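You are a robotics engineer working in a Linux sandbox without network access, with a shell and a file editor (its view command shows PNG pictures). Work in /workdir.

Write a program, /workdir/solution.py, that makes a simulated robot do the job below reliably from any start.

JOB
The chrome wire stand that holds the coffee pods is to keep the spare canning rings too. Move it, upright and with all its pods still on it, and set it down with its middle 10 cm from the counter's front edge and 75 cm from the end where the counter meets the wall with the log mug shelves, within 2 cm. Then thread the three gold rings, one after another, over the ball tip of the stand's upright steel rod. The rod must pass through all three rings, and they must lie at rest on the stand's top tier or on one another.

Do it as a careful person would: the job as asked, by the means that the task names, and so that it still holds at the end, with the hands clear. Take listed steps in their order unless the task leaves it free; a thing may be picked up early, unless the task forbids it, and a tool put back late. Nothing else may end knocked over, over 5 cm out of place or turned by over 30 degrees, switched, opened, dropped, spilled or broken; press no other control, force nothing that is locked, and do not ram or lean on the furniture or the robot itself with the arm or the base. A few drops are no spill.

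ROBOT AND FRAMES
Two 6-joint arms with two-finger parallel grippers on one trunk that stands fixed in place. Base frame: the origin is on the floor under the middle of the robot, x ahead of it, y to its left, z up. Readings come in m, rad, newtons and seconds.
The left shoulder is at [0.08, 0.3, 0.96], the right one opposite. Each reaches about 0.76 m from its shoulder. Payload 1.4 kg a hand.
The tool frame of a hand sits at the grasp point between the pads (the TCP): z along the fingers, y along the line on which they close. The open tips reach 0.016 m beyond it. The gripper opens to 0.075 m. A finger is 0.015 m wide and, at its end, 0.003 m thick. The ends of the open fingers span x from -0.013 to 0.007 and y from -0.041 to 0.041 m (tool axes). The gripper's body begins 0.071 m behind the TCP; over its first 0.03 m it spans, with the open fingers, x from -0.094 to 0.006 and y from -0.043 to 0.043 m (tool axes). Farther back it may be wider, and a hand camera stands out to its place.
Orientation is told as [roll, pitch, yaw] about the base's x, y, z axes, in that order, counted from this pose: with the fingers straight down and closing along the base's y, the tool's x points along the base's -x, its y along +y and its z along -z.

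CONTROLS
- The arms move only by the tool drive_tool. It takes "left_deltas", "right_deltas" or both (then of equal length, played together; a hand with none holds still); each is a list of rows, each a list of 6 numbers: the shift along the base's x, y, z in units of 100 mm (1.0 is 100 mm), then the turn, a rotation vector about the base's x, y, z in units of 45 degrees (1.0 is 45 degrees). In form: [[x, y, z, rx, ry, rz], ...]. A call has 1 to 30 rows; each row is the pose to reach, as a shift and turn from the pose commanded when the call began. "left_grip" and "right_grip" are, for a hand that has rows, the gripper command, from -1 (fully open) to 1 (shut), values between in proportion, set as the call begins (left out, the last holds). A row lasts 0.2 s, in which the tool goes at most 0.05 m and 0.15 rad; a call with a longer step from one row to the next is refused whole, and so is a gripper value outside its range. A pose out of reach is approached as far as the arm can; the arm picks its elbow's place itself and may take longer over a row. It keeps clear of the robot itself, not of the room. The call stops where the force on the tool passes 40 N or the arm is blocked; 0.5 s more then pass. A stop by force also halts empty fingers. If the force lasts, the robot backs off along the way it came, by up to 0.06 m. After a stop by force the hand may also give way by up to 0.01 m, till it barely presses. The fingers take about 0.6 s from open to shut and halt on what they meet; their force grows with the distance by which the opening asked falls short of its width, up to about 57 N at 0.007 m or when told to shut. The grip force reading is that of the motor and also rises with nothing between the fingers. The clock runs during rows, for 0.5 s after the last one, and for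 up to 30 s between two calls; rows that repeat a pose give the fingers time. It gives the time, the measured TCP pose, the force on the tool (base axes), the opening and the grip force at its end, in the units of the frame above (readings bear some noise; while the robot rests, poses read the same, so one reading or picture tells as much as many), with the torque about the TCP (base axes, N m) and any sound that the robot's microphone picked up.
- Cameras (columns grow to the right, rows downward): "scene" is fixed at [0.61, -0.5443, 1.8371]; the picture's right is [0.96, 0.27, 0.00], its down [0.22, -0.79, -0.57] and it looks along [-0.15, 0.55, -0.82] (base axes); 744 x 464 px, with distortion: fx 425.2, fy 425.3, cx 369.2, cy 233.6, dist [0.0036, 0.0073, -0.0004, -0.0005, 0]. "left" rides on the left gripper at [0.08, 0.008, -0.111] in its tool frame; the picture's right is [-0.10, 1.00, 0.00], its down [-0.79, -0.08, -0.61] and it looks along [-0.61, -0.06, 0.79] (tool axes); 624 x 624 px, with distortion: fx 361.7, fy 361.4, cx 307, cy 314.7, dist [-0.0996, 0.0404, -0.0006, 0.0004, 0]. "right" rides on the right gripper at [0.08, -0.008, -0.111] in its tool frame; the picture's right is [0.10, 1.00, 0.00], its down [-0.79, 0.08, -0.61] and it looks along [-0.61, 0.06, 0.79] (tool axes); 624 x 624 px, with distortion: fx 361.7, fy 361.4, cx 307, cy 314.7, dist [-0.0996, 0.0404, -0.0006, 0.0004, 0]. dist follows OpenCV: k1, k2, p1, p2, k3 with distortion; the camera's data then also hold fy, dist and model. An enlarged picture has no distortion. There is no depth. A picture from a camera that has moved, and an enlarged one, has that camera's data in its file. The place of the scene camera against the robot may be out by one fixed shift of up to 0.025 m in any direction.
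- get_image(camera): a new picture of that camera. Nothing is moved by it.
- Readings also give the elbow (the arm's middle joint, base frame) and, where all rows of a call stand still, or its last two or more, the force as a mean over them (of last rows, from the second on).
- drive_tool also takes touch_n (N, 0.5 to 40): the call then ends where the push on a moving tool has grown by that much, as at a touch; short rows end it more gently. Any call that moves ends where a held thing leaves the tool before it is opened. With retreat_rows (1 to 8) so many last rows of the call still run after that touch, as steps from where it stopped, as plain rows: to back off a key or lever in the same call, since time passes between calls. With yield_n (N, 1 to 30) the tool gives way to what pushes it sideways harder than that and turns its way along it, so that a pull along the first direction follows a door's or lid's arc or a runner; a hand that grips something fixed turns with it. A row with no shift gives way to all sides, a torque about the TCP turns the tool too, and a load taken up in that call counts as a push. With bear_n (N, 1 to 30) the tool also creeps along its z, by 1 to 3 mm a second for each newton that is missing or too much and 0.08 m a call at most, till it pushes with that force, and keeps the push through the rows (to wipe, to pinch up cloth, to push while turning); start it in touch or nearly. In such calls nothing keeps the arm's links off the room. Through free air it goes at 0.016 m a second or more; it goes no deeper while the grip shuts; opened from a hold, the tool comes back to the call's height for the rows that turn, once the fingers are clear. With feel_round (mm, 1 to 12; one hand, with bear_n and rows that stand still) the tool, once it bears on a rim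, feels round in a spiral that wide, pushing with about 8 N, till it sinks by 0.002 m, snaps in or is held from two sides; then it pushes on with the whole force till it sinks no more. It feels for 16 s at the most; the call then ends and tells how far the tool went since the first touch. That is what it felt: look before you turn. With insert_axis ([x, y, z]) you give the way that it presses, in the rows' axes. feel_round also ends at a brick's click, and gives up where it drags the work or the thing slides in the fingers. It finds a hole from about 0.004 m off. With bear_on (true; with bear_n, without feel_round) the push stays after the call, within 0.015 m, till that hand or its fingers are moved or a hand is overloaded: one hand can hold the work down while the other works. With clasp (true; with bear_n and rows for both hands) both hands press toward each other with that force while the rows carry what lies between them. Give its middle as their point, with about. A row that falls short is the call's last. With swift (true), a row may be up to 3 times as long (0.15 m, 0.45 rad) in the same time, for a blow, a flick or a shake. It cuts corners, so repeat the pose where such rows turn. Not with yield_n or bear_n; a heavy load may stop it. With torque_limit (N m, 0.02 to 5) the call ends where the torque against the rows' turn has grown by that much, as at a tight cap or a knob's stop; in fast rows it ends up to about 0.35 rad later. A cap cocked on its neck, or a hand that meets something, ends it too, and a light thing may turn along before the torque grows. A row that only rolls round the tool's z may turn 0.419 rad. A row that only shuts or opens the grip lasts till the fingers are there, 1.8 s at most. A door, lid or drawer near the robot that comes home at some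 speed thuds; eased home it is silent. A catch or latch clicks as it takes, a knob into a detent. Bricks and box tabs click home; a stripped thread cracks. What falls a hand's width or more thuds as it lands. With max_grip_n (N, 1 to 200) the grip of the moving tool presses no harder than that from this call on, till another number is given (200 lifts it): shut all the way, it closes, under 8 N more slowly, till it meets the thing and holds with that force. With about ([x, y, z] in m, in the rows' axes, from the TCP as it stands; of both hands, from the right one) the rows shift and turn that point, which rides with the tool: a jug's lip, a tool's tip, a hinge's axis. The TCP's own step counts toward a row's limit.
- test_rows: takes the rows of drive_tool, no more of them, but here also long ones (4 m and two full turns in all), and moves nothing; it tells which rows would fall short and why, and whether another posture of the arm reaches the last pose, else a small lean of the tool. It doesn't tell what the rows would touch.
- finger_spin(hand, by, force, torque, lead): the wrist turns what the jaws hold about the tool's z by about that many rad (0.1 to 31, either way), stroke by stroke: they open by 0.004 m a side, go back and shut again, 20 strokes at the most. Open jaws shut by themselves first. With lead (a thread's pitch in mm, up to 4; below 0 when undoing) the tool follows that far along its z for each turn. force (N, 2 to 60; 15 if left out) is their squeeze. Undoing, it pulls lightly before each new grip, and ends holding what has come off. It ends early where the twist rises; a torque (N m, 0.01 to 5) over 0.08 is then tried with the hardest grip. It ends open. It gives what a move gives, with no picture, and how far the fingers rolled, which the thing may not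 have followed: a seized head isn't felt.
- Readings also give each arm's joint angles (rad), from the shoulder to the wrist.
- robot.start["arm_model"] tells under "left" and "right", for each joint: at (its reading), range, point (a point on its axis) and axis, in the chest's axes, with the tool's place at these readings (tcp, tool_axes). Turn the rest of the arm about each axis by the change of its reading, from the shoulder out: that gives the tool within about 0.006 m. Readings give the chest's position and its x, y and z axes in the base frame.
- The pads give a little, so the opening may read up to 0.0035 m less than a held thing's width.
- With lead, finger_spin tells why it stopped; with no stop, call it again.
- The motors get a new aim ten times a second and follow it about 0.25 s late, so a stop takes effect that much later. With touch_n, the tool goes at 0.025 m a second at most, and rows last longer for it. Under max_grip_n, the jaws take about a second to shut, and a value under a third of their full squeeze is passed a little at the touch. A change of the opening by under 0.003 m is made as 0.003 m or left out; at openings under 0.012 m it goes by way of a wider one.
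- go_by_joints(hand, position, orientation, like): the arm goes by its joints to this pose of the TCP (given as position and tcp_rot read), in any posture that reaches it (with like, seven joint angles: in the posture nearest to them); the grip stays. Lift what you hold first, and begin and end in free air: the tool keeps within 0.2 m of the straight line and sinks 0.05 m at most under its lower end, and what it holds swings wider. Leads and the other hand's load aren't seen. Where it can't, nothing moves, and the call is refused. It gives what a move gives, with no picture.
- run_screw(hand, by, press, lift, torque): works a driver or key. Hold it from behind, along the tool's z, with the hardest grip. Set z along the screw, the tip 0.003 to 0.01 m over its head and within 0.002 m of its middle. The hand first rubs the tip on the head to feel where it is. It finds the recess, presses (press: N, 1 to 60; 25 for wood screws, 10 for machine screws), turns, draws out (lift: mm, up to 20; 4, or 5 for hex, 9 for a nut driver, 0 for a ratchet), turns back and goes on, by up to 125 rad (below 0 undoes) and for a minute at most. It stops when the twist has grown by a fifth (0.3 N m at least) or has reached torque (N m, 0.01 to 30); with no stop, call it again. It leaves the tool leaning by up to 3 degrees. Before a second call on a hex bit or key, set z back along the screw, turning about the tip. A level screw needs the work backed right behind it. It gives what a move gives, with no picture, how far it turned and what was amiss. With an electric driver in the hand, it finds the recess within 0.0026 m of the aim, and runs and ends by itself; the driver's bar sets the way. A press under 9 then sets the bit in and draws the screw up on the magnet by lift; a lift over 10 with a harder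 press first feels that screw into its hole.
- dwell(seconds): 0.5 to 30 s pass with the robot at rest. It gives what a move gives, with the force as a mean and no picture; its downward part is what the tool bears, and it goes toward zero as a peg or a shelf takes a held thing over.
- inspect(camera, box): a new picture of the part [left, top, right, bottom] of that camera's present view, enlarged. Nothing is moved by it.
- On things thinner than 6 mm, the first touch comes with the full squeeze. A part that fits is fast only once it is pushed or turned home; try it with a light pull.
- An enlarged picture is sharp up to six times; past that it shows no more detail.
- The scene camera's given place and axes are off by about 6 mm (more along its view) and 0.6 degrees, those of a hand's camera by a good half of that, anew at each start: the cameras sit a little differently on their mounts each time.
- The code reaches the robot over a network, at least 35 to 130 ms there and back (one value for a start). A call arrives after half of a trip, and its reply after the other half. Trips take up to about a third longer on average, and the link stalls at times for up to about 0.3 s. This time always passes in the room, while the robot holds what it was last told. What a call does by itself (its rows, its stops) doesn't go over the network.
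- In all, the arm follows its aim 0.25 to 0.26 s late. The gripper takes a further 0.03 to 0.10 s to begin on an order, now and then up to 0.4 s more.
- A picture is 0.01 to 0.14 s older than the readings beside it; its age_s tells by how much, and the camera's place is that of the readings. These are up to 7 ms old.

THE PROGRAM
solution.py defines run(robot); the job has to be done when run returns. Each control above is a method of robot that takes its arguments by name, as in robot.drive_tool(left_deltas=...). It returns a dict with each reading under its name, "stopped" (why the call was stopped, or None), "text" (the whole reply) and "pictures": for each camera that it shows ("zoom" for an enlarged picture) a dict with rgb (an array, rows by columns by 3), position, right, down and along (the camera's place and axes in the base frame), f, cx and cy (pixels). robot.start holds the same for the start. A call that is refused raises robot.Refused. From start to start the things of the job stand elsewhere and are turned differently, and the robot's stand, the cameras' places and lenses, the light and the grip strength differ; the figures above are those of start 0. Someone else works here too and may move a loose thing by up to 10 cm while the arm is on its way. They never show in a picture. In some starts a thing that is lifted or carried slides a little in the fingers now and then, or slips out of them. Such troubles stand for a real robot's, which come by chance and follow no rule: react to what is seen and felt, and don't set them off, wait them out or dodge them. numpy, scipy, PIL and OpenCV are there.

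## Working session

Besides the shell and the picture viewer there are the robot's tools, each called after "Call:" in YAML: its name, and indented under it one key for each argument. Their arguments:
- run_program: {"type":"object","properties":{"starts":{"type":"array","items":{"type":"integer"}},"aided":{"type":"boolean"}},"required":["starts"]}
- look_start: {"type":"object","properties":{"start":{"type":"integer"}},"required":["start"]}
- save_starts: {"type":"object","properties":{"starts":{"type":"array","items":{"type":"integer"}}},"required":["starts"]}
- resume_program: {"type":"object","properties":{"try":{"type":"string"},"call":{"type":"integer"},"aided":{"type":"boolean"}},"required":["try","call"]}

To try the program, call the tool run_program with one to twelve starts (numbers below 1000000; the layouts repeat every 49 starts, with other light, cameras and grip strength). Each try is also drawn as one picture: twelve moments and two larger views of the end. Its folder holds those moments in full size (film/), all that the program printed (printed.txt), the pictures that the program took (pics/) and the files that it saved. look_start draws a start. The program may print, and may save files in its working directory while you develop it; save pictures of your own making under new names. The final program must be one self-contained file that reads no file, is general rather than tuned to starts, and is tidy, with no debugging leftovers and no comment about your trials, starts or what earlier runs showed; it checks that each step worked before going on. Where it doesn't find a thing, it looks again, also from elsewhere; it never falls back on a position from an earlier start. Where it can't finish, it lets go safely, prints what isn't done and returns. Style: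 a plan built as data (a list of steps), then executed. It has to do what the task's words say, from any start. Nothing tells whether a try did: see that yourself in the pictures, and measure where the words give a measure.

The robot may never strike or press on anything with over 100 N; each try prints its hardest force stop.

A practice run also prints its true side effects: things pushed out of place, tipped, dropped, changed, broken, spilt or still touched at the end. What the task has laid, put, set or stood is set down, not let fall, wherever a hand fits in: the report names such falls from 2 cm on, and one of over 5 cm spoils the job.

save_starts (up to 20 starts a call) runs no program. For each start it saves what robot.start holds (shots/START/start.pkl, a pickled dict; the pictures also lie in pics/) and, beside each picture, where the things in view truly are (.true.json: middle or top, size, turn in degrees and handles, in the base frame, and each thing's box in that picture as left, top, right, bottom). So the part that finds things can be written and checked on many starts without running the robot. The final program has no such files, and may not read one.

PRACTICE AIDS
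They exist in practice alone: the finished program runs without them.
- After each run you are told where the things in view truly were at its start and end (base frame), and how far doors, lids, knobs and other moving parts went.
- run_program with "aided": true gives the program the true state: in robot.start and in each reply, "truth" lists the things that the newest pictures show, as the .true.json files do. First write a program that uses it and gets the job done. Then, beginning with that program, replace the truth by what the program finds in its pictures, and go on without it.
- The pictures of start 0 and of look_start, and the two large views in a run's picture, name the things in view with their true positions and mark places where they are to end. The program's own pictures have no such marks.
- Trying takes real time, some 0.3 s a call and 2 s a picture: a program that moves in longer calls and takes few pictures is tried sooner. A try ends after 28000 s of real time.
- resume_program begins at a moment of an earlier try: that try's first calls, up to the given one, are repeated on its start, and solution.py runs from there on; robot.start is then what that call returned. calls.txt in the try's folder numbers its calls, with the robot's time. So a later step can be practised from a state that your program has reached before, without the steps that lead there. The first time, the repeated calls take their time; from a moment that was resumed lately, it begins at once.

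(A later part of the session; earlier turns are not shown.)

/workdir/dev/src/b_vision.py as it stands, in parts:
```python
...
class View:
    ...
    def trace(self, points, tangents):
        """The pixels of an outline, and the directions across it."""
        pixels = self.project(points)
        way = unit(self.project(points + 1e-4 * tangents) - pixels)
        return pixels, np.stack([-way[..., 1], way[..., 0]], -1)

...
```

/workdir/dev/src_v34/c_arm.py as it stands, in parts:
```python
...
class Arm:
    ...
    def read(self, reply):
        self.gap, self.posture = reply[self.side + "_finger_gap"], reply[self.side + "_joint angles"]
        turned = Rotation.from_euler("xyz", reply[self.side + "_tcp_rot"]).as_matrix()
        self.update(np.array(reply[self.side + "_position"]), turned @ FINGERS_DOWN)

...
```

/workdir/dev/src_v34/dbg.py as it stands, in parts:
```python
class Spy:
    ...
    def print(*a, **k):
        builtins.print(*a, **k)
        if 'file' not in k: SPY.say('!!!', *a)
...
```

```bash
cd /workdir; cat dev/tr.sh; grep -v ' j ' runs/034_start84/trace.txt | cut -c1-200 | sed -n 1,220p
```

```text
#!/bin/sh
# compact trace: joins fit lines to their picture, leaves out scene surveys
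python3 - "$@" <<'P'
import sys,re
L=open('/workdir/runs/'+sys.argv[1]+'/trace.txt').read().split('\n'); a=int(sys.argv[2]) if len(sys.argv)>2 else 0; b=int(sys.argv[3]) if len(sys.argv)>3 else 9999
out=[]
for l in L:
    if l.startswith('     '): out[-1]+=' |'+re.sub(r' +',' ',l)
    else: out.append(l)
n=0
for l in out:
    m=re.match(r'\[(\d+)\]',l); n=int(m.group(1)) if m else n
    if not a<=n<=b: continue
    if len(sys.argv)<5 and re.search(r'PIC \d+ scene (see_rings|find|level|see_stand)',l) and '[(' not in l: continue
    print(re.sub(r' +',' ',l).replace('[ ','[').replace("('canni', ","(R").replace("('pod s', ","(S")[:230])
P
[1] t=2.4 draw_back l n=9 [262 302 931] t15 y0 g75.0 F[ 3 -2  1] m145/15  
[3] t=5.6 draw_back r n=9 [ 260 -297  931] t15 y0 g75.0 F[ 5 -2  2] m146/15  
[5] PIC 1 scene see_stand<level_scene_camera [('pod s', [0.663, 0.378, 1.035], 0), ('canni', [0.62, 0.092, 0.917], 0), ('canni', [0.595, -0.021, 0.917], 0), ('canni', [0.567, -0.453, 0.917], 0)]
     stand 0.57 [642 391 906] d[ -8 -59  -4] lean[ 0.2 -0.4] err[-21  12  -4]
[6] PIC 2 scene see_stand<level_scene_camera 
     stand 0.67 [640 381 911] d[ -1 -10   5] lean[ 0.4 -0.2] err[-22   3   1]
[7] PIC 3 scene level_scene_camera 
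[8] PIC 4 scene see_rings<level_scene_camera 
     ring_ 0.85 [ 551 -449  910] d[ 1  6 -8] lean[-0.  -0.5] err[-16   4  -7]
[9] PIC 5 scene see_rings<level_scene_camera 
     ring_ 0.83 [576 -10 908] d[ 1 10 -9] lean[-0.  -0.7] err[-19  11  -9]
[10] PIC 6 scene see_rings<level_scene_camera 
     ring_ 0.81 [601 106 907] d[  1  11 -10] lean[-0.1 -0.8] err[-19  14 -10]
[11] PIC 7 scene see_corner<search 
[12] PIC 8 scene see_corner<search 
     WALL [481. 550. 910.] [ 0.009 -1.     0.   ] 0.4
[13] PIC 9 scene see_stand<find 
     stand 0.67 [642 373 913] d[ 2 -8  2] lean[0.4 0.4] err[-20  -4   3]
     PODS 4
[14] t=12.2 line_up l n=11 [ 439  292 1103] t45 y23 g75.0 F[-2  2 -2] m7/0  
[15] PIC 10 left sight<line_up 
     stand 0.64 [665 371 923] d[22 -8 13] lean[-1.3  0.6] err[-1 -6 13]
[16] PIC 11 scene see_stand<line_up 
     stand 0.67 [642 373 914] d[-1 -6  4] lean[0.3 0.3] err[-20  -5   4]
[17] t=16.6 withdraw l n=15 [259 302 936] t16 y0 g75.0 F[ 0 -1  2] m2/0  
[19] PIC 12 scene see_stand<find 
     stand 0.67 [642 373 914] d[-1 -6  4] lean[0.3 0.3] err[-20  -5   4]
     PODS 4
[20] PIC 13 scene find<search 
     canis 0.80 [748  30 914] d[ 48 -20   4] lean[0. 0.] err
[21] PIC 14 scene see_rings<find 
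     ring_ 0.80 [603  94 914] d[ 3  9 -3] lean[ 0.2 -0.3] err[-17   2  -3]
[22] PIC 15 scene see_rings<find 
     ring_ 0.83 [ 553 -458  920] d[3 2 2] lean[0.3 0. ] err[-14  -5   3]
[23] PIC 16 scene see_rings<find 
     ring_ 0.84 [578 -21 916] d[ 3  9 -2] lean[ 0.3 -0.1] err[-17   0  -1]
[24] t=22.1 take_stand l n=3 [259 302 936] t16 y0 g75.0 F[0 0 0] m0/0  
[25] t=25.1 take_stand l n=12 [ 472  314 1116] t46 y17 g75.0 F[-3  1 -4] m2/1  
[26] PIC 17 left sight<take_stand 
     stand 0.64 [644 381 911] d[0 3 1] lean[-0.3 -0.3] err[-20   3   1]
[27] t=28.0 take_stand l n=9 [ 544  339 1114] t86 y16 g75.0 F[ 0 -1  2] m6/0  
[28] PIC 18 left sight<take_stand 
     stand 0.61 [639 386 910] d[-4  5  0] lean[-0.1 -0.3] err[-25   7   0]
[29] t=29.5 take_stand l n=3 [ 598  360 1116] t87 y16 g75.0 F[-5  0 -2] m5/0  
[30] PIC 19 left sight<take_stand 
     stand 0.66 [639 386 911] d[0 1 1] lean[ 0.2 -0.1] err[-24   8   1]
[31] t=31.8 take_stand l n=6 [ 656  379 1115] t86 y16 g75.0 F[-9 -1 -4] m4/1  
[32] PIC 20 left sight<take_stand 
     stand 0.64 [638 386 910] d[-1  1  0] lean[ 0.1 -0.3] err[-25   8   0]
[33] t=33.9 take_stand l n=3 [ 656  379 1115] t86 y16 g7.4 F[-2  0  1] m5/1  
[39] PIC 21 scene see_held_stand<carry_stand [('pod s', [0.664, 0.379, 1.057], 1)]
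     stand 0.60 [643 371 938] d[  6 -14   1] lean[ 0.1 -0.1] err[-21  -8   6]
[46] PIC 22 scene see_held_stand<carry_stand [('pod s', [0.593, 0.293, 1.06], 1)]
     stand 0.63 [574 288 939] d[ 5  4 -1] lean[-0.   0.1] err[-19  -5   4]
[53] PIC 23 scene see_held_stand<carry_stand [('pod s', [0.589, 0.178, 1.059], 1)]
     stand 0.62 [569 173 940] d[2 0 3] lean[ 0.4 -1. ] err[-19  -7   6]
[59] PIC 24 scene see_held_stand<carry_stand [('pod s', [0.591, 0.066, 1.06], 1)]
     stand 0.64 [573  58 941] d[ 3 -1 -1] lean[-0.1  0.3] err[-18  -7   6]
[65] PIC 25 scene see_held_stand<carry_stand [('pod s', [0.592, -0.042, 1.06], 1)]
     stand 0.64 [575 -48 941] d[ 4  2 -1] lean[-0.4 -0.2] err[-18  -7   6]
[73] PIC 26 scene see_held_stand<place_stand [('pod s', [0.596, -0.143, 1.061], 1)]
     stand 0.62 [ 580 -150  942] d[ 3  0 -2] lean[-0.2  0.2] err[-16  -7   6]
[77] t=69.0 lower_stand l n=11 [ 583 -141 1119] t89 y-36 g7.1 F[ 6 -6  2] m6/2  
[78] PIC 27 scene see_held_stand<place_stand [('pod s', [0.59, -0.144, 1.036], 0)]
     stand 0.58 [ 574 -147  913] d[-8 11 -2] lean[0.3 0.1] err[-16  -2   2]
[79] t=71.9 release_stand l n=3 [ 584 -140 1120] t89 y-36 g75.0 F[0 0 0] m6/2  
[80] t=77.9 withdraw l n=27 [260 299 939] t16 y-0 g75.0 F[-2  0  0] m4/0  
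[82] PIC 28 scene see_corner<move_stand [('pod s', [0.59, -0.144, 1.035], 0)]
[83] PIC 29 scene see_corner<move_stand 
     WALL [480. 549. 910.] [ 0.009 -1.     0.   ] 0.88
[84] PIC 30 scene see_stand<find 
     stand 0.68 [ 573 -148  915] d[ 0 -2  5] lean[0.3 0. ] err[-16  -4   5]
     PODS 4
[85] PIC 31 scene find<search 
     canis 0.80 [749  32 913] d[ 49 -18   3] lean[0. 0.] err
[86] PIC 32 scene see_rings<find 
     ring_ 0.84 [ 552 -458  921] d[2 2 3] lean[-0.   0.1] err[-15  -5   4]
[87] PIC 33 scene see_rings<find 
     ring_ 0.22 [753  76 903] d[ -7   1 -14] lean[-0.3 -1.1] err[133 -16 -14]
[88] PIC 34 scene see_rings<find 
     ring_ 0.55 [603  96 913] d[ 3 11 -5] lean[ 0.1 -0.1] err[-17   4  -4]
[89] PIC 35 scene see_rings<find 
     ring_ 0.22 [812 199 956] d[ 7 -1 39] lean[-0.   0.2] err[192 107  39]
[90] t=82.9 search l n=5 [ 298  301 1027] t26 y0 g75.0 F[-2 -1 -2] m3/0  
[91] t=85.1 search l n=8 [ 264  157 1127] t25 y-36 g75.0 F[1 0 1] m2/0  
[92] PIC 36 scene find<search 
     canis 0.79 [749  32 913] d[ 49 -18   3] lean[0. 0.] err
[93] PIC 37 scene see_rings<find 
     ring_ 0.84 [ 552 -459  921] d[2 1 4] lean[0.1 0.2] err[-15  -6   4]
[94] PIC 38 scene see_rings<find 
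     ring_ 0.22 [752  68 904] d[ -8  -7 -13] lean[-0.3 -1.3] err[132 -24 -13]
[95] PIC 39 scene see_rings<find 
     ring_ 0.56 [603 100 910] d[ 3 15 -7] lean[-0.1 -0.3] err[-17   8  -7]
[96] PIC 40 scene see_rings<find 
     ring_ 0.26 [809 190 962] d[  4 -10  45] lean[-1.8  0.3] err[189  98  45]
[97] PIC 41 scene see_rings<find 
     ring_ 0.39 [578 -24 919] d[-2  1  1] lean[-0.1  0.7] err[-17  -3   2]
[98] PIC 42 left find<search 
[99] PIC 43 left see_rings<find 
     ring_ 0.82 [574 -20 917] d[4 0 0] lean[0.4 0.7] err[-21   1   0]
[100] PIC 44 left see_rings<find 
     ring_ 0.23 [845 154 929] d[-20   4  12] lean[6.3 4.3] err[225  62  12]
[101] t=90.8 search l n=12 [260 300 938] t16 y-0 g75.0 F[0 0 1] m4/0  
[102] t=92.0 take_stand r n=3 [ 260 -297  931] t15 y0 g75.0 F[0 0 0] m0/0  
[103] t=94.9 take_stand r n=12 [ 412 -237 1117] t45 y26 g75.0 F[-4  0 -5] m5/1  
[104] PIC 45 right sight<take_stand 
     stand 0.65 [ 586 -131  937] d[12 12 27] lean[-3.5 -3.8] err[-12   5  26]
[105] t=97.9 take_stand r n=10 [ 484 -203 1124] t89 y27 g75.0 F[ 0 -1  2] m7/0  
[106] PIC 46 right sight<take_stand 
     stand 0.64 [ 555 -142  917] d[-19   1   7] lean[0.4 0.2] err[-34   2   7]
[107] t=99.5 take_stand r n=3 [ 520 -175 1132] t90 y27 g75.0 F[-3  0 -1] m4/0  
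[108] PIC 47 right sight<take_stand 
     stand 0.65 [ 558 -141  911] d[1 1 1] lean[-0.  -0.4] err[-32   3   1]
[109] t=101.8 take_stand r n=6 [ 576 -149 1133] t90 y27 g75.0 F[-5 -1 -2] m4/1  
[110] PIC 48 right sight<take_stand 
     stand 0.62 [ 558 -140  910] d[0 2 0] lean[-0.2 -0.6] err[-32   2   0]
[111] t=103.8 take_stand r n=3 [ 576 -147 1132] t89 y27 g7.4 F[-2  0  0] m3/0  
[116] PIC 49 scene see_held_stand<carry_stand [('pod s', [0.595, -0.148, 1.056], 1)]
     stand 0.58 [ 579 -154  936] d[ 20 -12   2] lean[-0.6  0.3] err[-17  -6   5]
[120] PIC 50 scene see_held_stand<carry_stand [('pod s', [0.59, -0.166, 1.06], 1)]
     stand 0.59 [ 575 -171  941] d[ 2 -1  1] lean[-0.7 -0.1] err[-16  -5   6]
[124] PIC 51 scene see_held_stand<place_stand [('pod s', [0.595, -0.191, 1.059], 1)]
     stand 0.57 [ 579 -195  939] d[0 4 1] lean[-0.1 -1.2] err[-16  -7   5]
[126] PIC 52 scene see_held_stand<place_stand [('pod s', [0.595, -0.195, 1.054], 1)]
     stand 0.56 [ 579 -200  935] d[ 0 -1  0] lean[-0.2 -0.7] err[-16  -7   6]
[130] t=119.4 lower_stand r n=10 [ 578 -199 1135] t92 y17 g7.1 F[5 2 3] m9/2  
[131] PIC 53 scene see_held_stand<place_stand [('pod s', [0.595, -0.193, 1.038], 2)]
     stand 0.55 [ 581 -196  917] d[-4  2  1] lean[-1.4 -1. ] err[-17  -5   4]
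[132] t=121.3 release_stand r n=3 [ 578 -201 1130] t91 y17 g75.0 F[3 1 0] m4/1  
[133] t=126.6 withdraw r n=23 [ 260 -302  955] t21 y-2 g75.0 F[0 1 1] m1/0  
[135] PIC 54 scene see_corner<move_stand [('pod s', [0.598, -0.191, 1.035], 0)]
[136] PIC 55 scene see_corner<move_stand 
     WALL [480. 549. 910.] [ 0.009 -1.     0.   ] 0.88
[137] PIC 56 scene see_stand<find 
     stand 0.65 [ 582 -195  914] d[0 1 4] lean[0.2 0.2] err[-16  -4   4]
     PODS 4
[138] PIC 57 scene find<search 
     canis 0.79 [747  26 918] d[ 47 -24   8] lean[0. 0.] err
[139] PIC 58 scene see_rings<find 
     ring_ 0.84 [ 552 -459  921] d[2 1 3] lean[0.  0.2] err[-15  -6   4]
[140] PIC 59 scene see_rings<find 
     ring_ 0.22 [753  76 903] d[ -7   1 -14] lean[-0.4 -1.3] err[133 -16 -14]
[141] PIC 60 scene see_rings<find 
     ring_ 0.63 [581   3 896] d[  6  28 -22] lean[ 0.2 -1. ] err[-14  24 -21]
[142] PIC 61 scene see_rings<find 
     ring_ 0.54 [602  93 916] d[ 2  3 -2] lean[-0.2 -0.1] err[-18   1  -1]
[143] t=131.2 take_stand r n=3 [ 260 -302  955] t21 y-2 g75.0 F[0 0 0] m0/0  
[144] t=133.9 take_stand r n=11 [ 417 -266 1133] t50 y20 g75.0 F[-4  1 -5] m3/1  
[145] PIC 62 right sight<take_stand 
     stand 0.66 [ 580 -194  902] d[-2 -4 -8] lean[0.1 0.7] err[-18  -2  -8]
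[146] t=136.8 take_stand r n=9 [ 487 -240 1124] t89 y21 g75.0 F[-3 -1  1] m5/0  
[147] PIC 63 right sight<take_stand 
     stand 0.61 [ 564 -189  916] d[-16   3   6] lean[0.2 0.4] err[-33   3   6]
[148] t=138.5 take_stand r n=3 [ 530 -214 1136] t90 y22 g75.0 F[-3 -1 -1] m1/0  
[149] PIC 64 right sight<take_stand 
     stand 0.66 [ 565 -187  910] d[0 0 0] lean[ 0.  -0.5] err[-33   3   0]
[150] t=140.5 take_stand r n=5 [ 585 -194 1132] t90 y22 g75.0 F[-5  0 -2] m3/1  
[151] PIC 65 right sight<take_stand 
     stand 0.62 [ 566 -189  910] d[1 0 0] lean[-0.3 -0.3] err[-32   2   0]
[152] t=142.7 take_stand r n=3 [ 585 -194 1130] t89 y21 g7.1 F[-5  0  0] m1/0  
[158] PIC 66 scene see_held_stand<carry_stand [('pod s', [0.599, -0.194, 1.056], 0)]
     stand 0.58 [ 583 -200  936] d[ 20 -11   3] lean[0.3 0.5] err[-16  -5   5]
[162] PIC 67 scene see_held_stand<place_stand [('pod s', [0.598, -0.195, 1.06], 1)]
     stand 0.56 [ 583 -200  940] d[ 1 -1  0] lean[-0.5  0. ] err[-16  -5   5]
[166] t=154.8 lower_stand r n=10 [ 578 -195 1134] t92 y17 g7.1 F[5 1 0] m9/2  
[167] PIC 68 scene see_held_stand<place_stand [('pod s', [0.594, -0.191, 1.038], 2)]
     stand 0.58 [ 582 -195  918] d[-4  2  3] lean[-1.7 -0.6] err[-16  -6   5]
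[168] t=156.7 release_stand r n=3 [ 577 -196 1126] t90 y16 g74.7 F[3 1 0] m3/0  
[169] t=162.0 withdraw r n=23 [ 258 -303  956] t20 y-2 g74.7 F[2 1 2] m2/0  
[171] PIC 69 scene see_corner<move_stand [('pod s', [0.598, -0.19, 1.035], 0)]
[172] PIC 70 scene see_corner<move_stand 
     WALL [480. 549. 910.] [ 0.009 -1.     0.   ] 0.88
[173] PIC 71 scene see_stand<find 
     stand 0.64 [ 582 -194  914] d[0 1 4] lean[0.2 0.2] err[-16  -4   4]
     PODS 4
[174] PIC 72 scene find<search 
     canis 0.79 [748  27 917] d[ 48 -23   7] lean[0. 0.] err
[175] PIC 73 scene see_rings<find 
     ring_ 0.83 [ 552 -459  921] d[2 1 3] lean[0.  0.2] err[-15  -6   4]
[176] PIC 74 scene see_rings<find 
     ring_ 0.22 [755  32 937] d[ -5 -43  19] lean[-0.8  1.5] err[135 -60  20]
[177] PIC 75 scene see_rings<find 
     ring_ 0.63 [580   1 897] d[  5  26 -20] lean[ 0.5 -1. ] err[-15  22 -20]
[178] PIC 76 scene see_rings<find 
     ring_ 0.24 [812 200 955] d[ 7  0 38] lean[-1.9  0.3] err[192 108  38]
[179] PIC 77 scene see_rings<find 
     ring_ 0.51 [601  84 922] d[ 1 -1  5] lean[0.2 0.1] err[-19  -8   5]
[180] t=167.3 search l n=5 [ 300  299 1026] t26 y-0 g75.0 F[-3  0 -3] m2/0  
[181] t=169.5 search l n=8 [ 268  157 1128] t25 y-35 g75.0 F[-2  3 -3] m4/1  
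[182] PIC 78 scene find<search 
     canis 0.79 [747  27 917] d[ 47 -23   7] lean[0. 0.] err
[183] PIC 79 scene see_rings<find 
     ring_ 0.84 [ 552 -459  921] d[2 1 4] lean[0.  0.2] err[-15  -6   4]
[184] PIC 80 scene see_rings<find 
     ring_ 0.22 [752  70 903] d[ -8  -5 -15] lean[-0.4 -1.2] err[132 -22 -14]
[185] PIC 81 scene see_rings<find 
     ring_ 0.63 [580   0 897] d[  5  25 -20] lean[ 0.6 -1. ] err[-15  21 -20]
[186] PIC 82 scene see_rings<find 
     ring_ 0.24 [808 187 964] d[  3 -13  47] lean[-1.9  0.1] err[188  95  47]
[187] PIC 83 left find<search 
[188] PIC 84 left see_rings<find 
     ring_ 0.83 [574 -21 917] d[ 4 -1  0] lean[0.3 0.8] err[-21   0   0]
[189] PIC 85 left see_rings<find 
     ring_ 0.43 [599  93 916] d[14 -2 -1] lean[0.3 0.6] err[-21   1  -1]
[190] PIC 86 left see_rings<find 
     ring_ 0.24 [835 155 933] d[-30  10  15] lean[5.7 4.2] err[215  63  16]
[191] t=175.4 search l n=12 [263 303 938] t16 y-0 g75.0 F[ 0 -2  0] m5/0  
[192] t=176.6 take_stand r n=3 [ 258 -303  956] t20 y-2 g74.7 F[0 0 0] m0/0  
[193] t=179.3 take_stand r n=11 [ 417 -267 1134] t50 y20 g74.7 F[-3  2 -4] m1/1  
[194] PIC 87 right sight<take_stand 
     stand 0.67 [ 580 -191  903] d[-3 -1 -7] lean[0.1 0.3] err[-18   0  -7]
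[195] t=182.2 take_stand r n=9 [ 488 -240 1125] t89 y22 g74.7 F[ 0 -2  2] m5/0  
[196] PIC 88 right sight<take_stand 
     stand 0.63 [ 564 -188  915] d[-16   2   5] lean[0.1 0.6] err[-33   3   5]
[197] t=183.8 take_stand r n=3 [ 528 -214 1133] t90 y22 g74.7 F[-4 -1 -2] m2/0  
[198] PIC 89 right sight<take_stand 
     stand 0.65 [ 566 -186  910] d[1 1 0] lean[-0.1 -0.6] err[-32   3   0]
[199] t=186.1 take_stand r n=6 [ 583 -193 1133] t90 y21 g74.7 F[-5 -2 -2] m4/1  
[200] PIC 90 right sight<take_stand 
     stand 0.61 [ 566 -187  910] d[1 0 0] lean[-0.2 -0.4] err[-32   2   0]
```

```bash
cd /workdir; sh dev/tr.sh 034_start71 24 75; echo; sh dev/tr.sh 034_start82 85 175
```

```text
[24] t=22.1 take_stand l n=3 [260 299 932] t15 y-1 g75.0 F[0 0 0] m0/0 
[25] t=25.4 take_stand l n=13 [494 341 1112] t46 y20 g75.0 F[-4 1 -3] m4/0 
[26] PIC 17 left sight<take_stand | stand 0.59 [685 427 910] d[0 1 0] lean[0.1 -0.1] err[4 16 0]
[27] t=28.2 take_stand l n=9 [569 368 1111] t86 y21 g75.0 F[0 0 2] m7/1 
[28] PIC 18 left sight<take_stand | stand 0.60 [681 433 910] d[-4 6 0] lean[0.3 -0.7] err[0 21 0]
[29] t=30.0 take_stand l n=3 [621 392 1112] t86 y21 g75.0 F[-4 -1 -1] m5/1 
[30] PIC 19 left sight<take_stand | stand 0.63 [682 430 910] d[0 -1 0] lean[-0.1 0.1] err[0 19 0]
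[31] t=32.3 take_stand l n=6 [678 412 1112] t86 y21 g75.0 F[-9 -1 -2] m5/1 
[32] PIC 20 left sight<take_stand | stand 0.61 [681 431 911] d[0 0 1] lean[-0. 0.1] err[-1 20 1]
[33] t=34.4 take_stand l n=3 [678 412 1111] t85 y21 g7.2 F[-5 -2 -1] m5/0 
[34] j carry_stand [677 411 1112] t85 g7.2 m14
[35] j carry_stand [677 411 1113] t84 g7.2 m30
[36] j carry_stand [676 412 1115] t83 g7.2 m51
[37] j carry_stand [675 412 1124] t83 g7.2 m65
[38] j carry_stand [677 412 1141] t85 g7.2 m69
[39] PIC 21 scene see_held_stand<carry_stand [(S[0.682, 0.412, 1.058], 0)] | stand 0.58 [687 416 939] d[9 -13 1] lean[-0.1 0.6] err[4 5 6]
[40] j carry_stand [677 411 1140] t84 g7.2 m60
[41] j carry_stand [664 399 1131] t84 g7.2 m76
[42] j carry_stand [646 387 1137] t84 g7.2 m69
[43] j carry_stand [629 376 1137] t84 g7.2 m68
[44] PIC 22 scene see_held_stand<carry_stand [(S[0.632, 0.378, 1.056], 1)] | stand 0.63 [634 385 935] d[0 4 0] lean[1. 0.1] err[5 7 4]
[45] j carry_stand [628 377 1138] t84 g7.2 m68
[46] j carry_stand [614 357 1155] t87 g8.6 m51
[47] joints STOP stopped (left hand): the held thing left the tool; the commanded pose is now the measured one
[48] j carry_stand [614 357 1165] t89 g0.0 m0
!!! set the stand down at its new place: the left arm was stopped on its way
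[49] PIC 23 scene stand_has_moved<let_go [(S[0.647, 0.361, 1.035], 0)] | stand 0.68 [651 374 912] d[-30 -57 2] lean[0.1 -0. ] err[4 13 2]
[50] t=52.5 withdraw l n=27 [260 299 934] t15 y-1 g0.0 F[0 -1 3] m3/1 
[57] t=56.9 take_stand l n=3 [260 299 934] t15 y-1 g75.0 F[0 0 0] m0/0 
[58] t=59.7 take_stand l n=11 [456 304 1110] t45 y16 g75.0 F[-6 3 -6] m4/0 
[59] PIC 29 left sight<take_stand | stand 0.61 [652 383 912] d[1 7 2] lean[-0.2 -1.8] err[4 18 2]
[60] t=62.6 take_stand l n=9 [532 328 1109] t86 y17 g75.0 F[1 -1 2] m5/1 
[61] PIC 30 left sight<take_stand | stand 0.56 [646 383 910] d[-5 6 0] lean[0.3 -0.6] err[0 21 0]
[62] t=64.4 take_stand l n=3 [586 347 1109] t85 y17 g75.0 F[-4 -1 -2] m3/1 
[63] PIC 31 left sight<take_stand | stand 0.62 [647 381 911] d[0 0 1] lean[-0. 0.] err[0 20 1]
[64] t=66.8 take_stand l n=6 [643 364 1110] t86 y17 g75.0 F[-5 -1 -1] m4/1 
[65] PIC 32 left sight<take_stand | stand 0.61 [646 382 911] d[-1 1 1] lean[0. 0.1] err[-1 21 1]
[66] t=68.9 take_stand l n=3 [643 363 1110] t85 y17 g7.2 F[-4 -1 0] m3/0 
[67] j carry_stand [642 365 1111] t84 g7.2 m29
[68] j carry_stand [642 364 1113] t83 g7.2 m50
[69] j carry_stand [642 364 1117] t83 g7.2 m68
[70] j carry_stand [643 364 1132] t84 g7.2 m76
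[71] PIC 33 scene see_held_stand<carry_stand [(S[0.647, 0.364, 1.055], 0)] | stand 0.66 [651 369 935] d[9 -12 4] lean[0.3 0.3] err[5 6 5]
[72] j carry_stand [643 363 1133] t84 g7.2 m72
[73] j carry_stand [629 341 1136] t84 g7.2 m66
[74] j carry_stand [615 319 1135] t84 g7.2 m67
[75] j carry_stand [600 298 1137] t85 g7.2 m65

[85] PIC 28 scene see_corner<move_stand [(S[0.595, -0.15, 1.035], 0)]
[86] PIC 29 scene see_corner<move_stand | WALL [500. 543. 910.] [-0.004 -1. 0. ] 0.95
[92] t=90.4 take_stand r n=3 [259 -299 931] t15 y-0 g74.9 F[0 0 0] m0/0 
[93] t=93.5 take_stand r n=12 [413 -234 1107] t45 y26 g74.9 F[0 1 -1] m4/1 
[94] PIC 35 right sight<take_stand | stand 0.67 [594 -145 936] d[5 12 26] lean[-2.7 -3.8] err[-7 -3 26]
[95] t=96.7 take_stand r n=10 [482 -201 1118] t89 y27 g74.9 F[-1 -1 1] m5/0 
[96] PIC 36 right sight<take_stand | stand 0.64 [576 -168 912] d[-10 -11 2] lean[-0.2 2.2] err[-20 -13 2]
[97] t=98.4 take_stand r n=3 [524 -180 1122] t88 y27 g74.9 F[-4 -1 -2] m4/1 
[98] PIC 37 right sight<take_stand | stand 0.65 [578 -161 910] d[3 -1 0] lean[-0.4 -0.3] err[-18 -12 0]
[99] t=100.8 take_stand r n=6 [580 -155 1121] t89 y27 g74.9 F[-6 -2 -2] m3/0 
[100] PIC 38 right sight<take_stand | stand 0.63 [577 -163 911] d[0 -1 1] lean[0.2 -0.4] err[-18 -14 1]
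[101] t=102.4 take_stand r n=2 [582 -158 1121] t89 y27 g74.9 F[-5 -1 -1] m3/1 
[102] PIC 39 right sight<take_stand | stand 0.62 [578 -168 910] d[1 -3 0] lean[-0. 0.1] err[-17 -18 0]
[103] t=104.8 take_stand r n=3 [582 -157 1121] t89 y27 g7.4 F[-3 1 0] m3/1 
[104] j carry_stand [581 -157 1123] t88 g7.4 m27
[105] j carry_stand [581 -156 1125] t87 g7.4 m47
[106] j carry_stand [581 -156 1128] t86 g7.4 m67
[107] j carry_stand [583 -157 1146] t88 g7.4 m71
[108] PIC 40 scene see_held_stand<carry_stand [(S[0.597, -0.15, 1.056], 0)] | stand 0.32 [588 -160 933] d[10 4 -1] lean[0.1 0.2] err[-9 -9 2] | stand 0.32 [588 -160 933] d[10 4 0] lean[0. 0.2] err[-9 -9 2]
[109] PIC 41 right see_held_stand<carry_stand | stand 0.58 [581 -166 934] d[3 -2 1] lean[-0.6 -0.2] err[-17 -17 3]
[110] j carry_stand [582 -157 1146] t87 g7.4 m61
[111] j carry_stand [584 -166 1149] t87 g7.4 m64
[112] j carry_stand [584 -176 1158] t89 g9.3 m59
[113] PIC 42 scene see_held_stand<carry_stand [(S[0.606, -0.172, 1.04], 3)] | stand 0.35 [587 -187 922] d[-2 -2 -25] lean[3.1 1.9] err[-13 -11 7]
[114] joints STOP stopped (right hand): the held thing left the tool; the commanded pose is now the measured one
[115] j carry_stand [583 -178 1188] t94 g0.0 m0
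!!! set the stand down at its new place: the right arm was stopped on its way
[116] PIC 43 scene stand_has_moved<let_go [(S[0.621, -0.164, 1.035], 0)] | stand 0.41 [615 -172 912] d[37 -4 2] lean[-0.2 -0. ] err[-6 -8 2]
[117] t=120.4 withdraw r n=25 [260 -303 946] t19 y0 g0.0 F[1 0 2] m3/0 
[124] t=125.1 take_stand r n=3 [260 -303 946] t19 y0 g74.9 F[0 1 0] m0/0 
[125] t=127.7 take_stand r n=10 [438 -244 1108] t45 y23 g74.9 F[-7 -1 -6] m4/1 
[126] PIC 49 right sight<take_stand | stand 0.70 [621 -159 936] d[5 12 26] lean[-2.8 -3.7] err[-6 -3 25]
[127] t=131.0 take_stand r n=10 [507 -210 1117] t89 y25 g74.9 F[-1 -1 1] m5/0 
[128] PIC 50 right sight<take_stand | stand 0.66 [603 -181 912] d[-9 -10 2] lean[-0.2 2.1] err[-18 -13 2]
[129] t=132.8 take_stand r n=3 [552 -190 1121] t89 y25 g74.9 F[-5 0 -2] m3/1 
[130] PIC 51 right sight<take_stand | stand 0.69 [604 -176 910] d[1 -2 0] lean[-0.4 -0.2] err[-18 -13 0]
[131] t=135.3 take_stand r n=6 [606 -170 1122] t89 y25 g74.9 F[-5 -2 -2] m4/0 
[132] PIC 52 right sight<take_stand | stand 0.64 [603 -178 910] d[1 -1 0] lean[0.2 -0.3] err[-17 -15 0]
[133] t=136.9 take_stand r n=2 [608 -172 1122] t89 y25 g74.9 F[-3 0 -1] m3/1 
[134] PIC 53 right sight<take_stand | stand 0.64 [605 -182 910] d[1 -3 0] lean[0. -0.] err[-16 -18 0]
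[135] t=138.6 take_stand r n=2 [609 -176 1121] t89 y25 g74.9 F[-5 0 -1] m2/0 
[136] t=140.3 take_stand r n=3 [608 -174 1121] t89 y26 g7.4 F[-5 1 -1] m4/1 
[137] j carry_stand [608 -173 1123] t88 g7.7 m27
[138] j carry_stand [608 -173 1125] t87 g7.4 m47
[139] j carry_stand [607 -173 1128] t86 g7.4 m67
[140] j carry_stand [609 -172 1143] t87 g7.4 m74
[141] PIC 54 scene see_held_stand<carry_stand [(S[0.623, -0.165, 1.053], 1)] | stand 0.30 [611 -175 932] d[10 5 0] lean[1. -0.3] err[-10 -10 4] | stand 0.31 [611 -175 932] d[10 5 0] lean[1. -0.4] err[-10 -10 4]
[142] PIC 55 right see_held_stand<carry_stand | stand 0.56 [607 -183 932] d[6 -3 0] lean[-0.1 -0.3] err[-16 -18 4]
[143] j carry_stand [608 -172 1144] t87 g7.4 m72
[144] j carry_stand [596 -179 1153] t88 g7.4 m63
[145] j carry_stand [583 -183 1152] t88 g7.4 m66
[146] PIC 56 scene see_held_stand<place_stand [(S[0.597, -0.18, 1.062], 0)] | stand 0.35 [588 -189 937] d[4 3 -3] lean[0.8 0.3] err[-7 -8 0]
[147] j place_stand [584 -193 1149] t88 g7.4 m67
[148] j place_stand [583 -203 1148] t88 g7.4 m66
[149] PIC 57 scene see_held_stand<place_stand [(S[0.598, -0.198, 1.058], 1)] | stand 0.31 [589 -206 936] d[-1 1 2] lean[-0.2 -0.5] err[-9 -9 3] | stand 0.31 [590 -206 936] d[-1 1 2] lean[-0.3 -0.5] err[-9 -9 3]
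[150] PIC 58 right see_held_stand<place_stand | stand 0.54 [584 -212 936] d[-7 -5 3] lean[-1.2 -0.5] err[-16 -16 3]
[151] j place_stand [588 -197 1150] t88 g7.4 m56
[152] PIC 59 scene see_held_stand<place_stand [(S[0.602, -0.194, 1.062], 0)] | stand 0.33 [595 -203 938] d[4 5 0] lean[0.1 0.1] err[-7 -8 1] | stand 0.33 [595 -203 938] d[4 4 0] lean[0.1 0. ] err[-7 -8 1]
[153] PIC 60 right see_held_stand<place_stand | stand 0.55 [592 -206 940] d[1 1 1] lean[-1.8 -0.5] err[-14 -14 2]
[154] j lower_stand [587 -199 1140] t88 g7.4 m61
[155] j lower_stand [586 -199 1131] t88 g7.4 m59
[156] j lower_stand [585 -200 1125] t88 g7.4 m55
[157] t=158.5 lower_stand r n=8 [584 -199 1122] t90 y19 g7.4 F[6 0 2] m5/1 
[158] PIC 61 scene see_held_stand<place_stand [(S[0.598, -0.194, 1.036], 0)] | stand 0.35 [590 -202 914] d[-5 4 3] lean[-0.6 -0.3] err[-9 -9 3]
[159] t=160.7 release_stand r n=3 [582 -199 1117] t89 y19 g74.9 F[2 0 -1] m3/0 
[160] t=166.1 withdraw r n=24 [260 -302 946] t19 y0 g74.9 F[2 0 3] m3/0 
[162] PIC 62 scene see_corner<move_stand [(S[0.599, -0.194, 1.035], 0)]
[163] PIC 63 scene see_corner<move_stand | WALL [500. 543. 910.] [-0.004 -1. 0. ] 0.96
[169] t=171.1 look_at_stack r n=3 [260 -302 946] t19 y0 g74.9 F[1 0 -1] m0/0 
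[170] t=174.7 look_at_stack r n=15 [461 -220 1175] t46 y12 g74.9 F[-5 -2 -6] m3/1 
[171] PIC 69 right sight<orient | stand 0.73 [588 -193 904] d[-5 8 -6] lean[0.6 -2.3] err[-9 -4 -6]
[172] PIC 70 right see_top_ring<look_at_stack | ring_ 0.00 [593 -201 1085] d[0 0 0] lean[0. 0.] err[-8 -183 168] | ring_ 0.00 [593 -201 1100] d[0 0 0] lean[0. 0.] err[-8 -183 183] | ring_ 0.00 [593 -201 1115] d[0 0 0] lean[0. 0.] 
[173] t=180.0 withdraw r n=17 [260 -302 937] t18 y-1 g74.9 F[-1 0 -1] m1/0 
[175] t=182.6 take_ring r n=3 [260 -302 937] t18 y-1 g40.0 F[0 0 -1] m0/0 
```

```bash
cd /workdir; sh dev/tr.sh 034_start52 100 200
```

```text
[100] t=98.1 look_at_stack r n=15 [452 -187 1164] t42 y16 g75.1 F[-4 -2 -5] m2/1 
[101] PIC 37 right sight<orient | stand 0.71 [616 -131 904] d[16 10 -6] lean[0.1 -0.9] err[20 17 -6]
[102] PIC 38 right see_top_ring<look_at_stack | ring_ 0.00 [600 -141 1085] d[0 0 0] lean[0. 0.] err[-46 -170 168] | ring_ 0.00 [600 -141 1100] d[0 0 0] lean[0. 0.] err[-46 -170 183] | ring_ 0.00 [600 -141 1115] d[0 0 0] lean[0. 0.
[103] t=103.5 withdraw r n=17 [260 -300 926] t15 y-0 g75.1 F[2 0 3] m3/0 
[105] t=106.2 take_ring r n=3 [260 -300 926] t15 y-0 g40.0 F[0 1 0] m0/0 
[106] t=111.8 take_ring r n=25 [694 -333 966] t47 y-3 g40.0 F[-8 1 -1] m6/0 
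[107] PIC 39 right sight<take_ring [(R[0.729, -0.264, 0.917], 0)] | ring_ 0.82 [733 -261 919] d[35 34 1] lean[-0.3 0.5] err[4 3 2]
!!! thread ring 1: the ring has been moved
[108] PIC 40 scene stand_has_moved<let_go 
[109] t=118.8 withdraw r n=29 [259 -299 927] t15 y-0 g40.0 F[1 -1 2] m3/0 
[116] t=123.3 take_ring r n=3 [259 -299 927] t15 y-0 g40.0 F[0 0 0] m0/0 
[117] t=128.9 take_ring r n=25 [715 -298 970] t52 y-0 g40.0 F[-7 -1 -1] m6/0 
[118] PIC 46 right sight<take_ring | ring_ 0.78 [750 -254 913] d[16 3 -5] lean[-0.6 -0.4] err[21 10 -4]
[119] t=130.7 take_ring r n=4 [729 -296 944] t53 y0 g40.0 F[-10 -1 -1] m4/0 
[120] PIC 47 right sight<take_ring | ring_ 0.82 [748 -253 918] d[-2 1 1] lean[0.4 -0.2] err[19 11 1]
[121] t=132.7 take_ring r n=5 [725 -297 946] t52 y-0 g40.0 F[-1 0 -1] m11/1 
[122] PIC 48 right sight<take_ring | ring_ 0.83 [749 -254 918] d[1 0 1] lean[-0.2 0.1] err[20 10 1]
[123] t=135.1 take_ring r n=7 [730 -296 927] t52 y0 g40.0 F[-16 0 -2] m6/1 
[124] t=136.8 take_ring r n=3 [731 -296 928] t52 y0 g4.4 F[-6 -1 0] m7/1 
[125] t=138.2 take_ring r n=4 [730 -296 949] t54 y0 g4.4 F[3 1 -2] m15/2 
[126] PIC 49 right see_held_ring<take_ring [(R[0.733, -0.261, 0.938], 2)] | ring_ 0.68 [752 -250 937] d[3 3 -2] lean[0.9 1.3] err[19 11 -1]
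[127] t=140.7 thread r n=8 [658 -325 953] t45 y-2 g4.4 F[3 -1 -1] m9/1 
[128] PIC 50 right see_held_ring<thread [(R[0.661, -0.289, 0.943], 8)] | ring_ 0.70 [680 -279 941] d[0 0 -1] lean[10.6 1. ] err[19 10 -2]
[129] PIC 51 scene stand_has_moved<thread 
[130] t=146.8 thread r n=23 [583 -189 1196] t61 y12 g4.4 F[2 0 0] m7/1 
[131] PIC 52 right see_held_ring<thread [(R[0.58, -0.155, 1.188], 9)] | ring_ 0.57 [599 -142 1185] d[1 0 -2] lean[-5.9 0.1] err[19 13 -3] | ring_ 0.58 [599 -142 1185] d[1 0 -2] lean[-5.9 0.1] err[19 13 -3] | ring_ 0.55 [599 -142 1
[132] PIC 53 right orient_by_ball<thread | tip_o 0.59 [628 -129 907] d[28 12 -3] lean[0. 0.] err[32 21 -3]
[133] t=152.2 thread r n=18 [586 -191 1112] t47 y12 g4.4 F[0 1 1] m5/1 
[134] PIC 54 right see_held_ring<thread [(R[0.581, -0.154, 1.104], 5)] | ring_ 0.51 [591 -149 1099] d[-8 -7 0] lean[10.1 1.3] err[10 5 -5] | ring_ 0.51 [591 -149 1099] d[-8 -7 0] lean[10.2 1.3] err[10 5 -5] | ring_ 0.53 [584 -130 
[135] PIC 55 right sight<orient | stand 0.51 [615 -137 906] d[15 5 -4] lean[0.1 -0.1] err[19 13 -4]
!!! thread ring 1: the ring has not gone down over the rod
[136] PIC 56 scene stand_has_moved<let_go 
[137] t=156.4 lay_ring r n=11 [613 -179 1095] t51 y12 g4.4 F[7 0 4] m4/0 
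[138] t=158.3 lay_ring r n=3 [615 -182 1096] t52 y11 g20.4 F[0 0 0] m7/1 
[139] t=161.7 lay_ring r n=14 [566 -193 1134] t51 y11 g20.4 F[6 0 4] m6/1 
[140] t=168.0 withdraw r n=28 [260 -300 927] t15 y-0 g20.4 F[1 0 2] m3/0 
[142] PIC 57 scene see_stand<find [(R[0.608, -0.144, 1.086], 0)] | stand 0.59 [599 -141 910] d[0 0 0] lean[0.1 -0. ] err[4 9 0] | PODS 4
[147] t=172.5 search l n=5 [300 299 1022] t25 y-0 g75.1 F[-3 0 -5] m2/0 
[148] t=174.8 search l n=8 [264 157 1122] t24 y-35 g75.1 F[-1 1 -4] m3/0 
[153] PIC 66 left find<search 
[154] PIC 67 left see_rings<find | ring_ 0.82 [622 273 918] d[-3 -2 1] lean[-0.5 1. ] err[8 15 1]
[155] PIC 68 left see_rings<find | ring_ 0.52 [664 40 920] d[-6 5 2] lean[-0.6 1.3] err[18 11 3]
[156] t=179.6 search l n=8 [312 300 1123] t25 y0 g75.1 F[-3 -1 -2] m2/0 
[161] PIC 73 left find<search 
[162] PIC 74 left see_rings<find | ring_ 0.82 [625 275 922] d[5 0 4] lean[-0.8 0.1] err[11 17 5]
[163] PIC 75 left see_rings<find | ring_ 0.75 [662 45 923] d[2 0 6] lean[-0.8 0.3] err[16 16 6]
[164] t=184.5 search l n=9 [261 300 933] t15 y-0 g75.1 F[0 -1 2] m3/1 
[165] t=186.2 search r n=5 [300 -300 1022] t24 y-0 g20.4 F[0 1 -1] m2/0 
[166] t=188.4 search r n=8 [264 -156 1124] t25 y35 g20.4 F[-1 -1 -3] m1/1 
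[171] PIC 80 right find<search 
[172] t=192.5 search r n=8 [312 -301 1124] t25 y-0 g20.4 F[-2 1 -4] m1/0 
[177] PIC 85 right find<search 
[178] PIC 86 right see_rings<find | ring_ 0.84 [671 43 912] d[11 8 -6] lean[-0. -0.9] err[25 14 -5]
[179] PIC 87 right see_rings<find | ring_ 0.36 [722 -131 884] d[32 19 -33] lean[5.4 -2. ] err[76 -160 -33]
[180] t=197.4 search r n=9 [259 -298 932] t15 y0 g20.4 F[1 -1 2] m2/0 
[181] t=199.0 look_at_stack r n=3 [260 -298 932] t15 y-0 g75.1 F[0 1 2] m2/0 
[182] t=202.7 look_at_stack r n=15 [453 -187 1164] t42 y16 g75.1 F[-5 -1 -6] m2/1 
[183] PIC 88 right sight<orient | stand 0.61 [616 -131 904] d[17 10 -6] lean[0.1 -1. ] err[20 16 -6]
[184] PIC 89 right see_top_ring<look_at_stack | ring_ 0.76 [613 -135 1085] d[13 6 0] lean[-0.3 -0.1] err[5 9 -1] | ring_ 0.76 [613 -135 1085] d[13 6 -15] lean[-0.3 -0.1] err[5 9 -1] | ring_ 0.30 [644 -161 1105] d[45 -20 -10] lean[
[185] t=208.1 withdraw r n=17 [260 -300 926] t15 y-1 g75.1 F[1 0 1] m3/0 
[187] t=212.7 take_ring r n=3 [260 -300 926] t15 y-1 g40.0 F[-1 1 0] m0/0 
[188] t=219.1 take_ring r n=29 [631 59 968] t56 y33 g40.0 F[-7 -5 0] m9/1 
[189] PIC 90 right sight<take_ring | ring_ 0.78 [647 39 921] d[-3 2 4] lean[-0.3 -0.5] err[1 10 4]
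[190] t=221.2 take_ring r n=5 [627 58 953] t54 y32 g40.0 F[-3 -2 0] m8/1 
[191] PIC 91 right sight<take_ring | ring_ 0.79 [647 39 917] d[0 1 0] lean[-0.1 -0. ] err[1 10 0]
[192] t=223.8 take_ring r n=8 [627 60 929] t53 y32 g40.0 F[2 0 1] m9/1 
[193] t=224.8 take_ring r n=2 [627 58 928] t52 y32 g40.0 F[-1 -1 1] m10/1 
[194] t=226.2 take_ring r n=3 [629 59 928] t53 y33 g6.3 F[0 -1 0] m10/1 
[195] t=227.6 take_ring r n=4 [628 59 955] t55 y33 g6.3 F[7 5 1] m10/1 
[196] PIC 92 right see_held_ring<take_ring [(R[0.649, 0.034, 0.943], 3)] | ring_ 0.57 [646 41 942] d[-3 2 -2] lean[0.4 2.4] err[-3 7 -1] | ring_ 0.57 [646 41 942] d[-3 2 -2] lean[0.4 2.6] err[-3 7 -1] | ring_ 0.57 [646 41 942] d[-
[197] t=230.0 thread r n=5 [580 36 955] t45 y33 g6.3 F[11 7 2] m8/0 
[198] PIC 93 right see_held_ring<thread [(R[0.6, 0.009, 0.943], 7)] | ring_ 0.58 [597 17 942] d[1 -1 -1] lean[9. 6.5] err[-3 8 -1]
[199] PIC 94 scene stand_has_moved<thread 
[200] t=235.5 thread r n=21 [586 -120 1196] t65 y20 g6.3 F[3 2 3] m8/0 
```

```bash
cd /workdir; ls runs/034_start84; cat runs/034_start84/printed.txt | tail -20; cat > dev/fin.py <<'E'
import sys,glob,pickle,re,numpy as np
# true final place of the stand against the marked goal and the slab-face goal, from the logs (aided runs)
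OY={1:.05,3:.05,6:.05,7:.05,16:.05,17:.05,18:.05,19:.1,20:.05,21:.05,22:.05,26:.1}; OX={k:.05 for k in (3,6,9,16,22,27,33,35)}
for pre in sys.argv[1:]:
  for d in sorted(glob.glob(f'/workdir/runs/{pre}_start*'),key=lambda d:int(d.split('start')[1])):
    st=int(d.split('start')[1]); t=open(d+'/trace.txt').read()
    S=re.findall(r"\('pod s', \[([-\d.]+), ([-\d.]+), ([-\d.]+)\], (\d+)\)",t)
    if not S: print(d,'no truth'); continue
    x,y,z,tilt=map(float,S[-1]); e=np.array([x-.5475-OX.get(st%49,0),y+.2-OY.get(st%49,0)])*1000
    print(d.split('/')[-1],e.round(1),'worst',round(np.hypot(abs(e[0])+7.5,e[1]),1),'placings',t.count('release_stand'),re.findall(r'END calls \d+',t))
E
python3 dev/fin.py 031 032 033 034
```

```text
calls.txt
film
film.png
log.pkl
pics
printed.txt
solution.py
trace.txt
Done: the stand is at its new place with the three rings on its rod.
031_start9 [ 53.5 579. ] worst 582.2 placings 0 ['END calls 127']
031_start10 [-2.5  2. ] worst 10.2 placings 1 ['END calls 211']
031_start12 [-1.5  0. ] worst 9.0 placings 2 ['END calls 233']
031_start15 [1.5 0. ] worst 9.0 placings 1 ['END calls 203']
031_start16 [0.5 3. ] worst 8.5 placings 1 ['END calls 255']
031_start20 [-1.5  2. ] worst 9.2 placings 1 ['END calls 246']
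031_start27 [1.5 1. ] worst 9.1 placings 2 ['END calls 253']
031_start29 [-0.5  3. ] worst 8.5 placings 1 ['END calls 196']
032_start2 [-3.5  2. ] worst 11.2 placings 1 ['END calls 186']
032_start4 [-2.5  5. ] worst 11.2 placings 1 ['END calls 196']
032_start5 [-1.5  7. ] worst 11.4 placings 1 ['END calls 188']
032_start6 [0.5 1. ] worst 8.1 placings 1 ['END calls 209']
032_start7 [-0.5  3. ] worst 8.5 placings 1 ['END calls 188']
032_start8 [-1.5 56. ] worst 56.7 placings 1 ['END calls 226']
032_start9 [2.5 4. ] worst 10.8 placings 2 ['END calls 245']
032_start11 [-1.5 -1. ] worst 9.1 placings 1 ['END calls 210']
032_start19 [-2.5  5. ] worst 11.2 placings 1 ['END calls 205']
032_start26 [-1.5  6. ] worst 10.8 placings 1 ['END calls 204']
033_start8 [ 0.5 -1. ] worst 8.1 placings 1 ['END calls 194']
033_start13 [-1.5  0. ] worst 9.0 placings 1 ['END calls 194']
033_start18 [-1.5  1. ] worst 9.1 placings 1 ['END calls 200']
033_start23 [-0.5  0. ] worst 8.0 placings 2 ['END calls 223']
033_start24 [ 2.5 -2. ] worst 10.2 placings 1 ['END calls 196']
033_start25 [-0.5  1. ] worst 8.1 placings 1 ['END calls 188']
033_start30 [2.5 2. ] worst 10.2 placings 1 ['END calls 223']
033_start32 [-3.5 -2. ] worst 11.2 placings 1 ['END calls 197']
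033_start34 [ 0.5 -3. ] worst 8.5 placings 1 ['END calls 193']
034_start49 [-1.5  2. ] worst 9.2 placings 1 ['END calls 223']
034_start50 [-1.5  3. ] worst 9.5 placings 1 ['END calls 195']
034_start52 [-1.5  0. ] worst 9.0 placings 1 ['END calls 279']
034_start58 [-2.5 49. ] worst 50.0 placings 2 ['END calls 236']
034_start63 [1.5 2. ] worst 9.2 placings 1 ['END calls 204']
034_start66 [-2.5  2. ] worst 10.2 placings 1 ['END calls 221']
034_start71 [-1.5  4. ] worst 9.8 placings 1 ['END calls 274']
034_start76 [1.5 6. ] worst 10.8 placings 2 ['END calls 259']
034_start82 [1.5 6. ] worst 10.8 placings 2 ['END calls 282']
034_start84 [-2.5  8. ] worst 12.8 placings 5 ['END calls 465']
```

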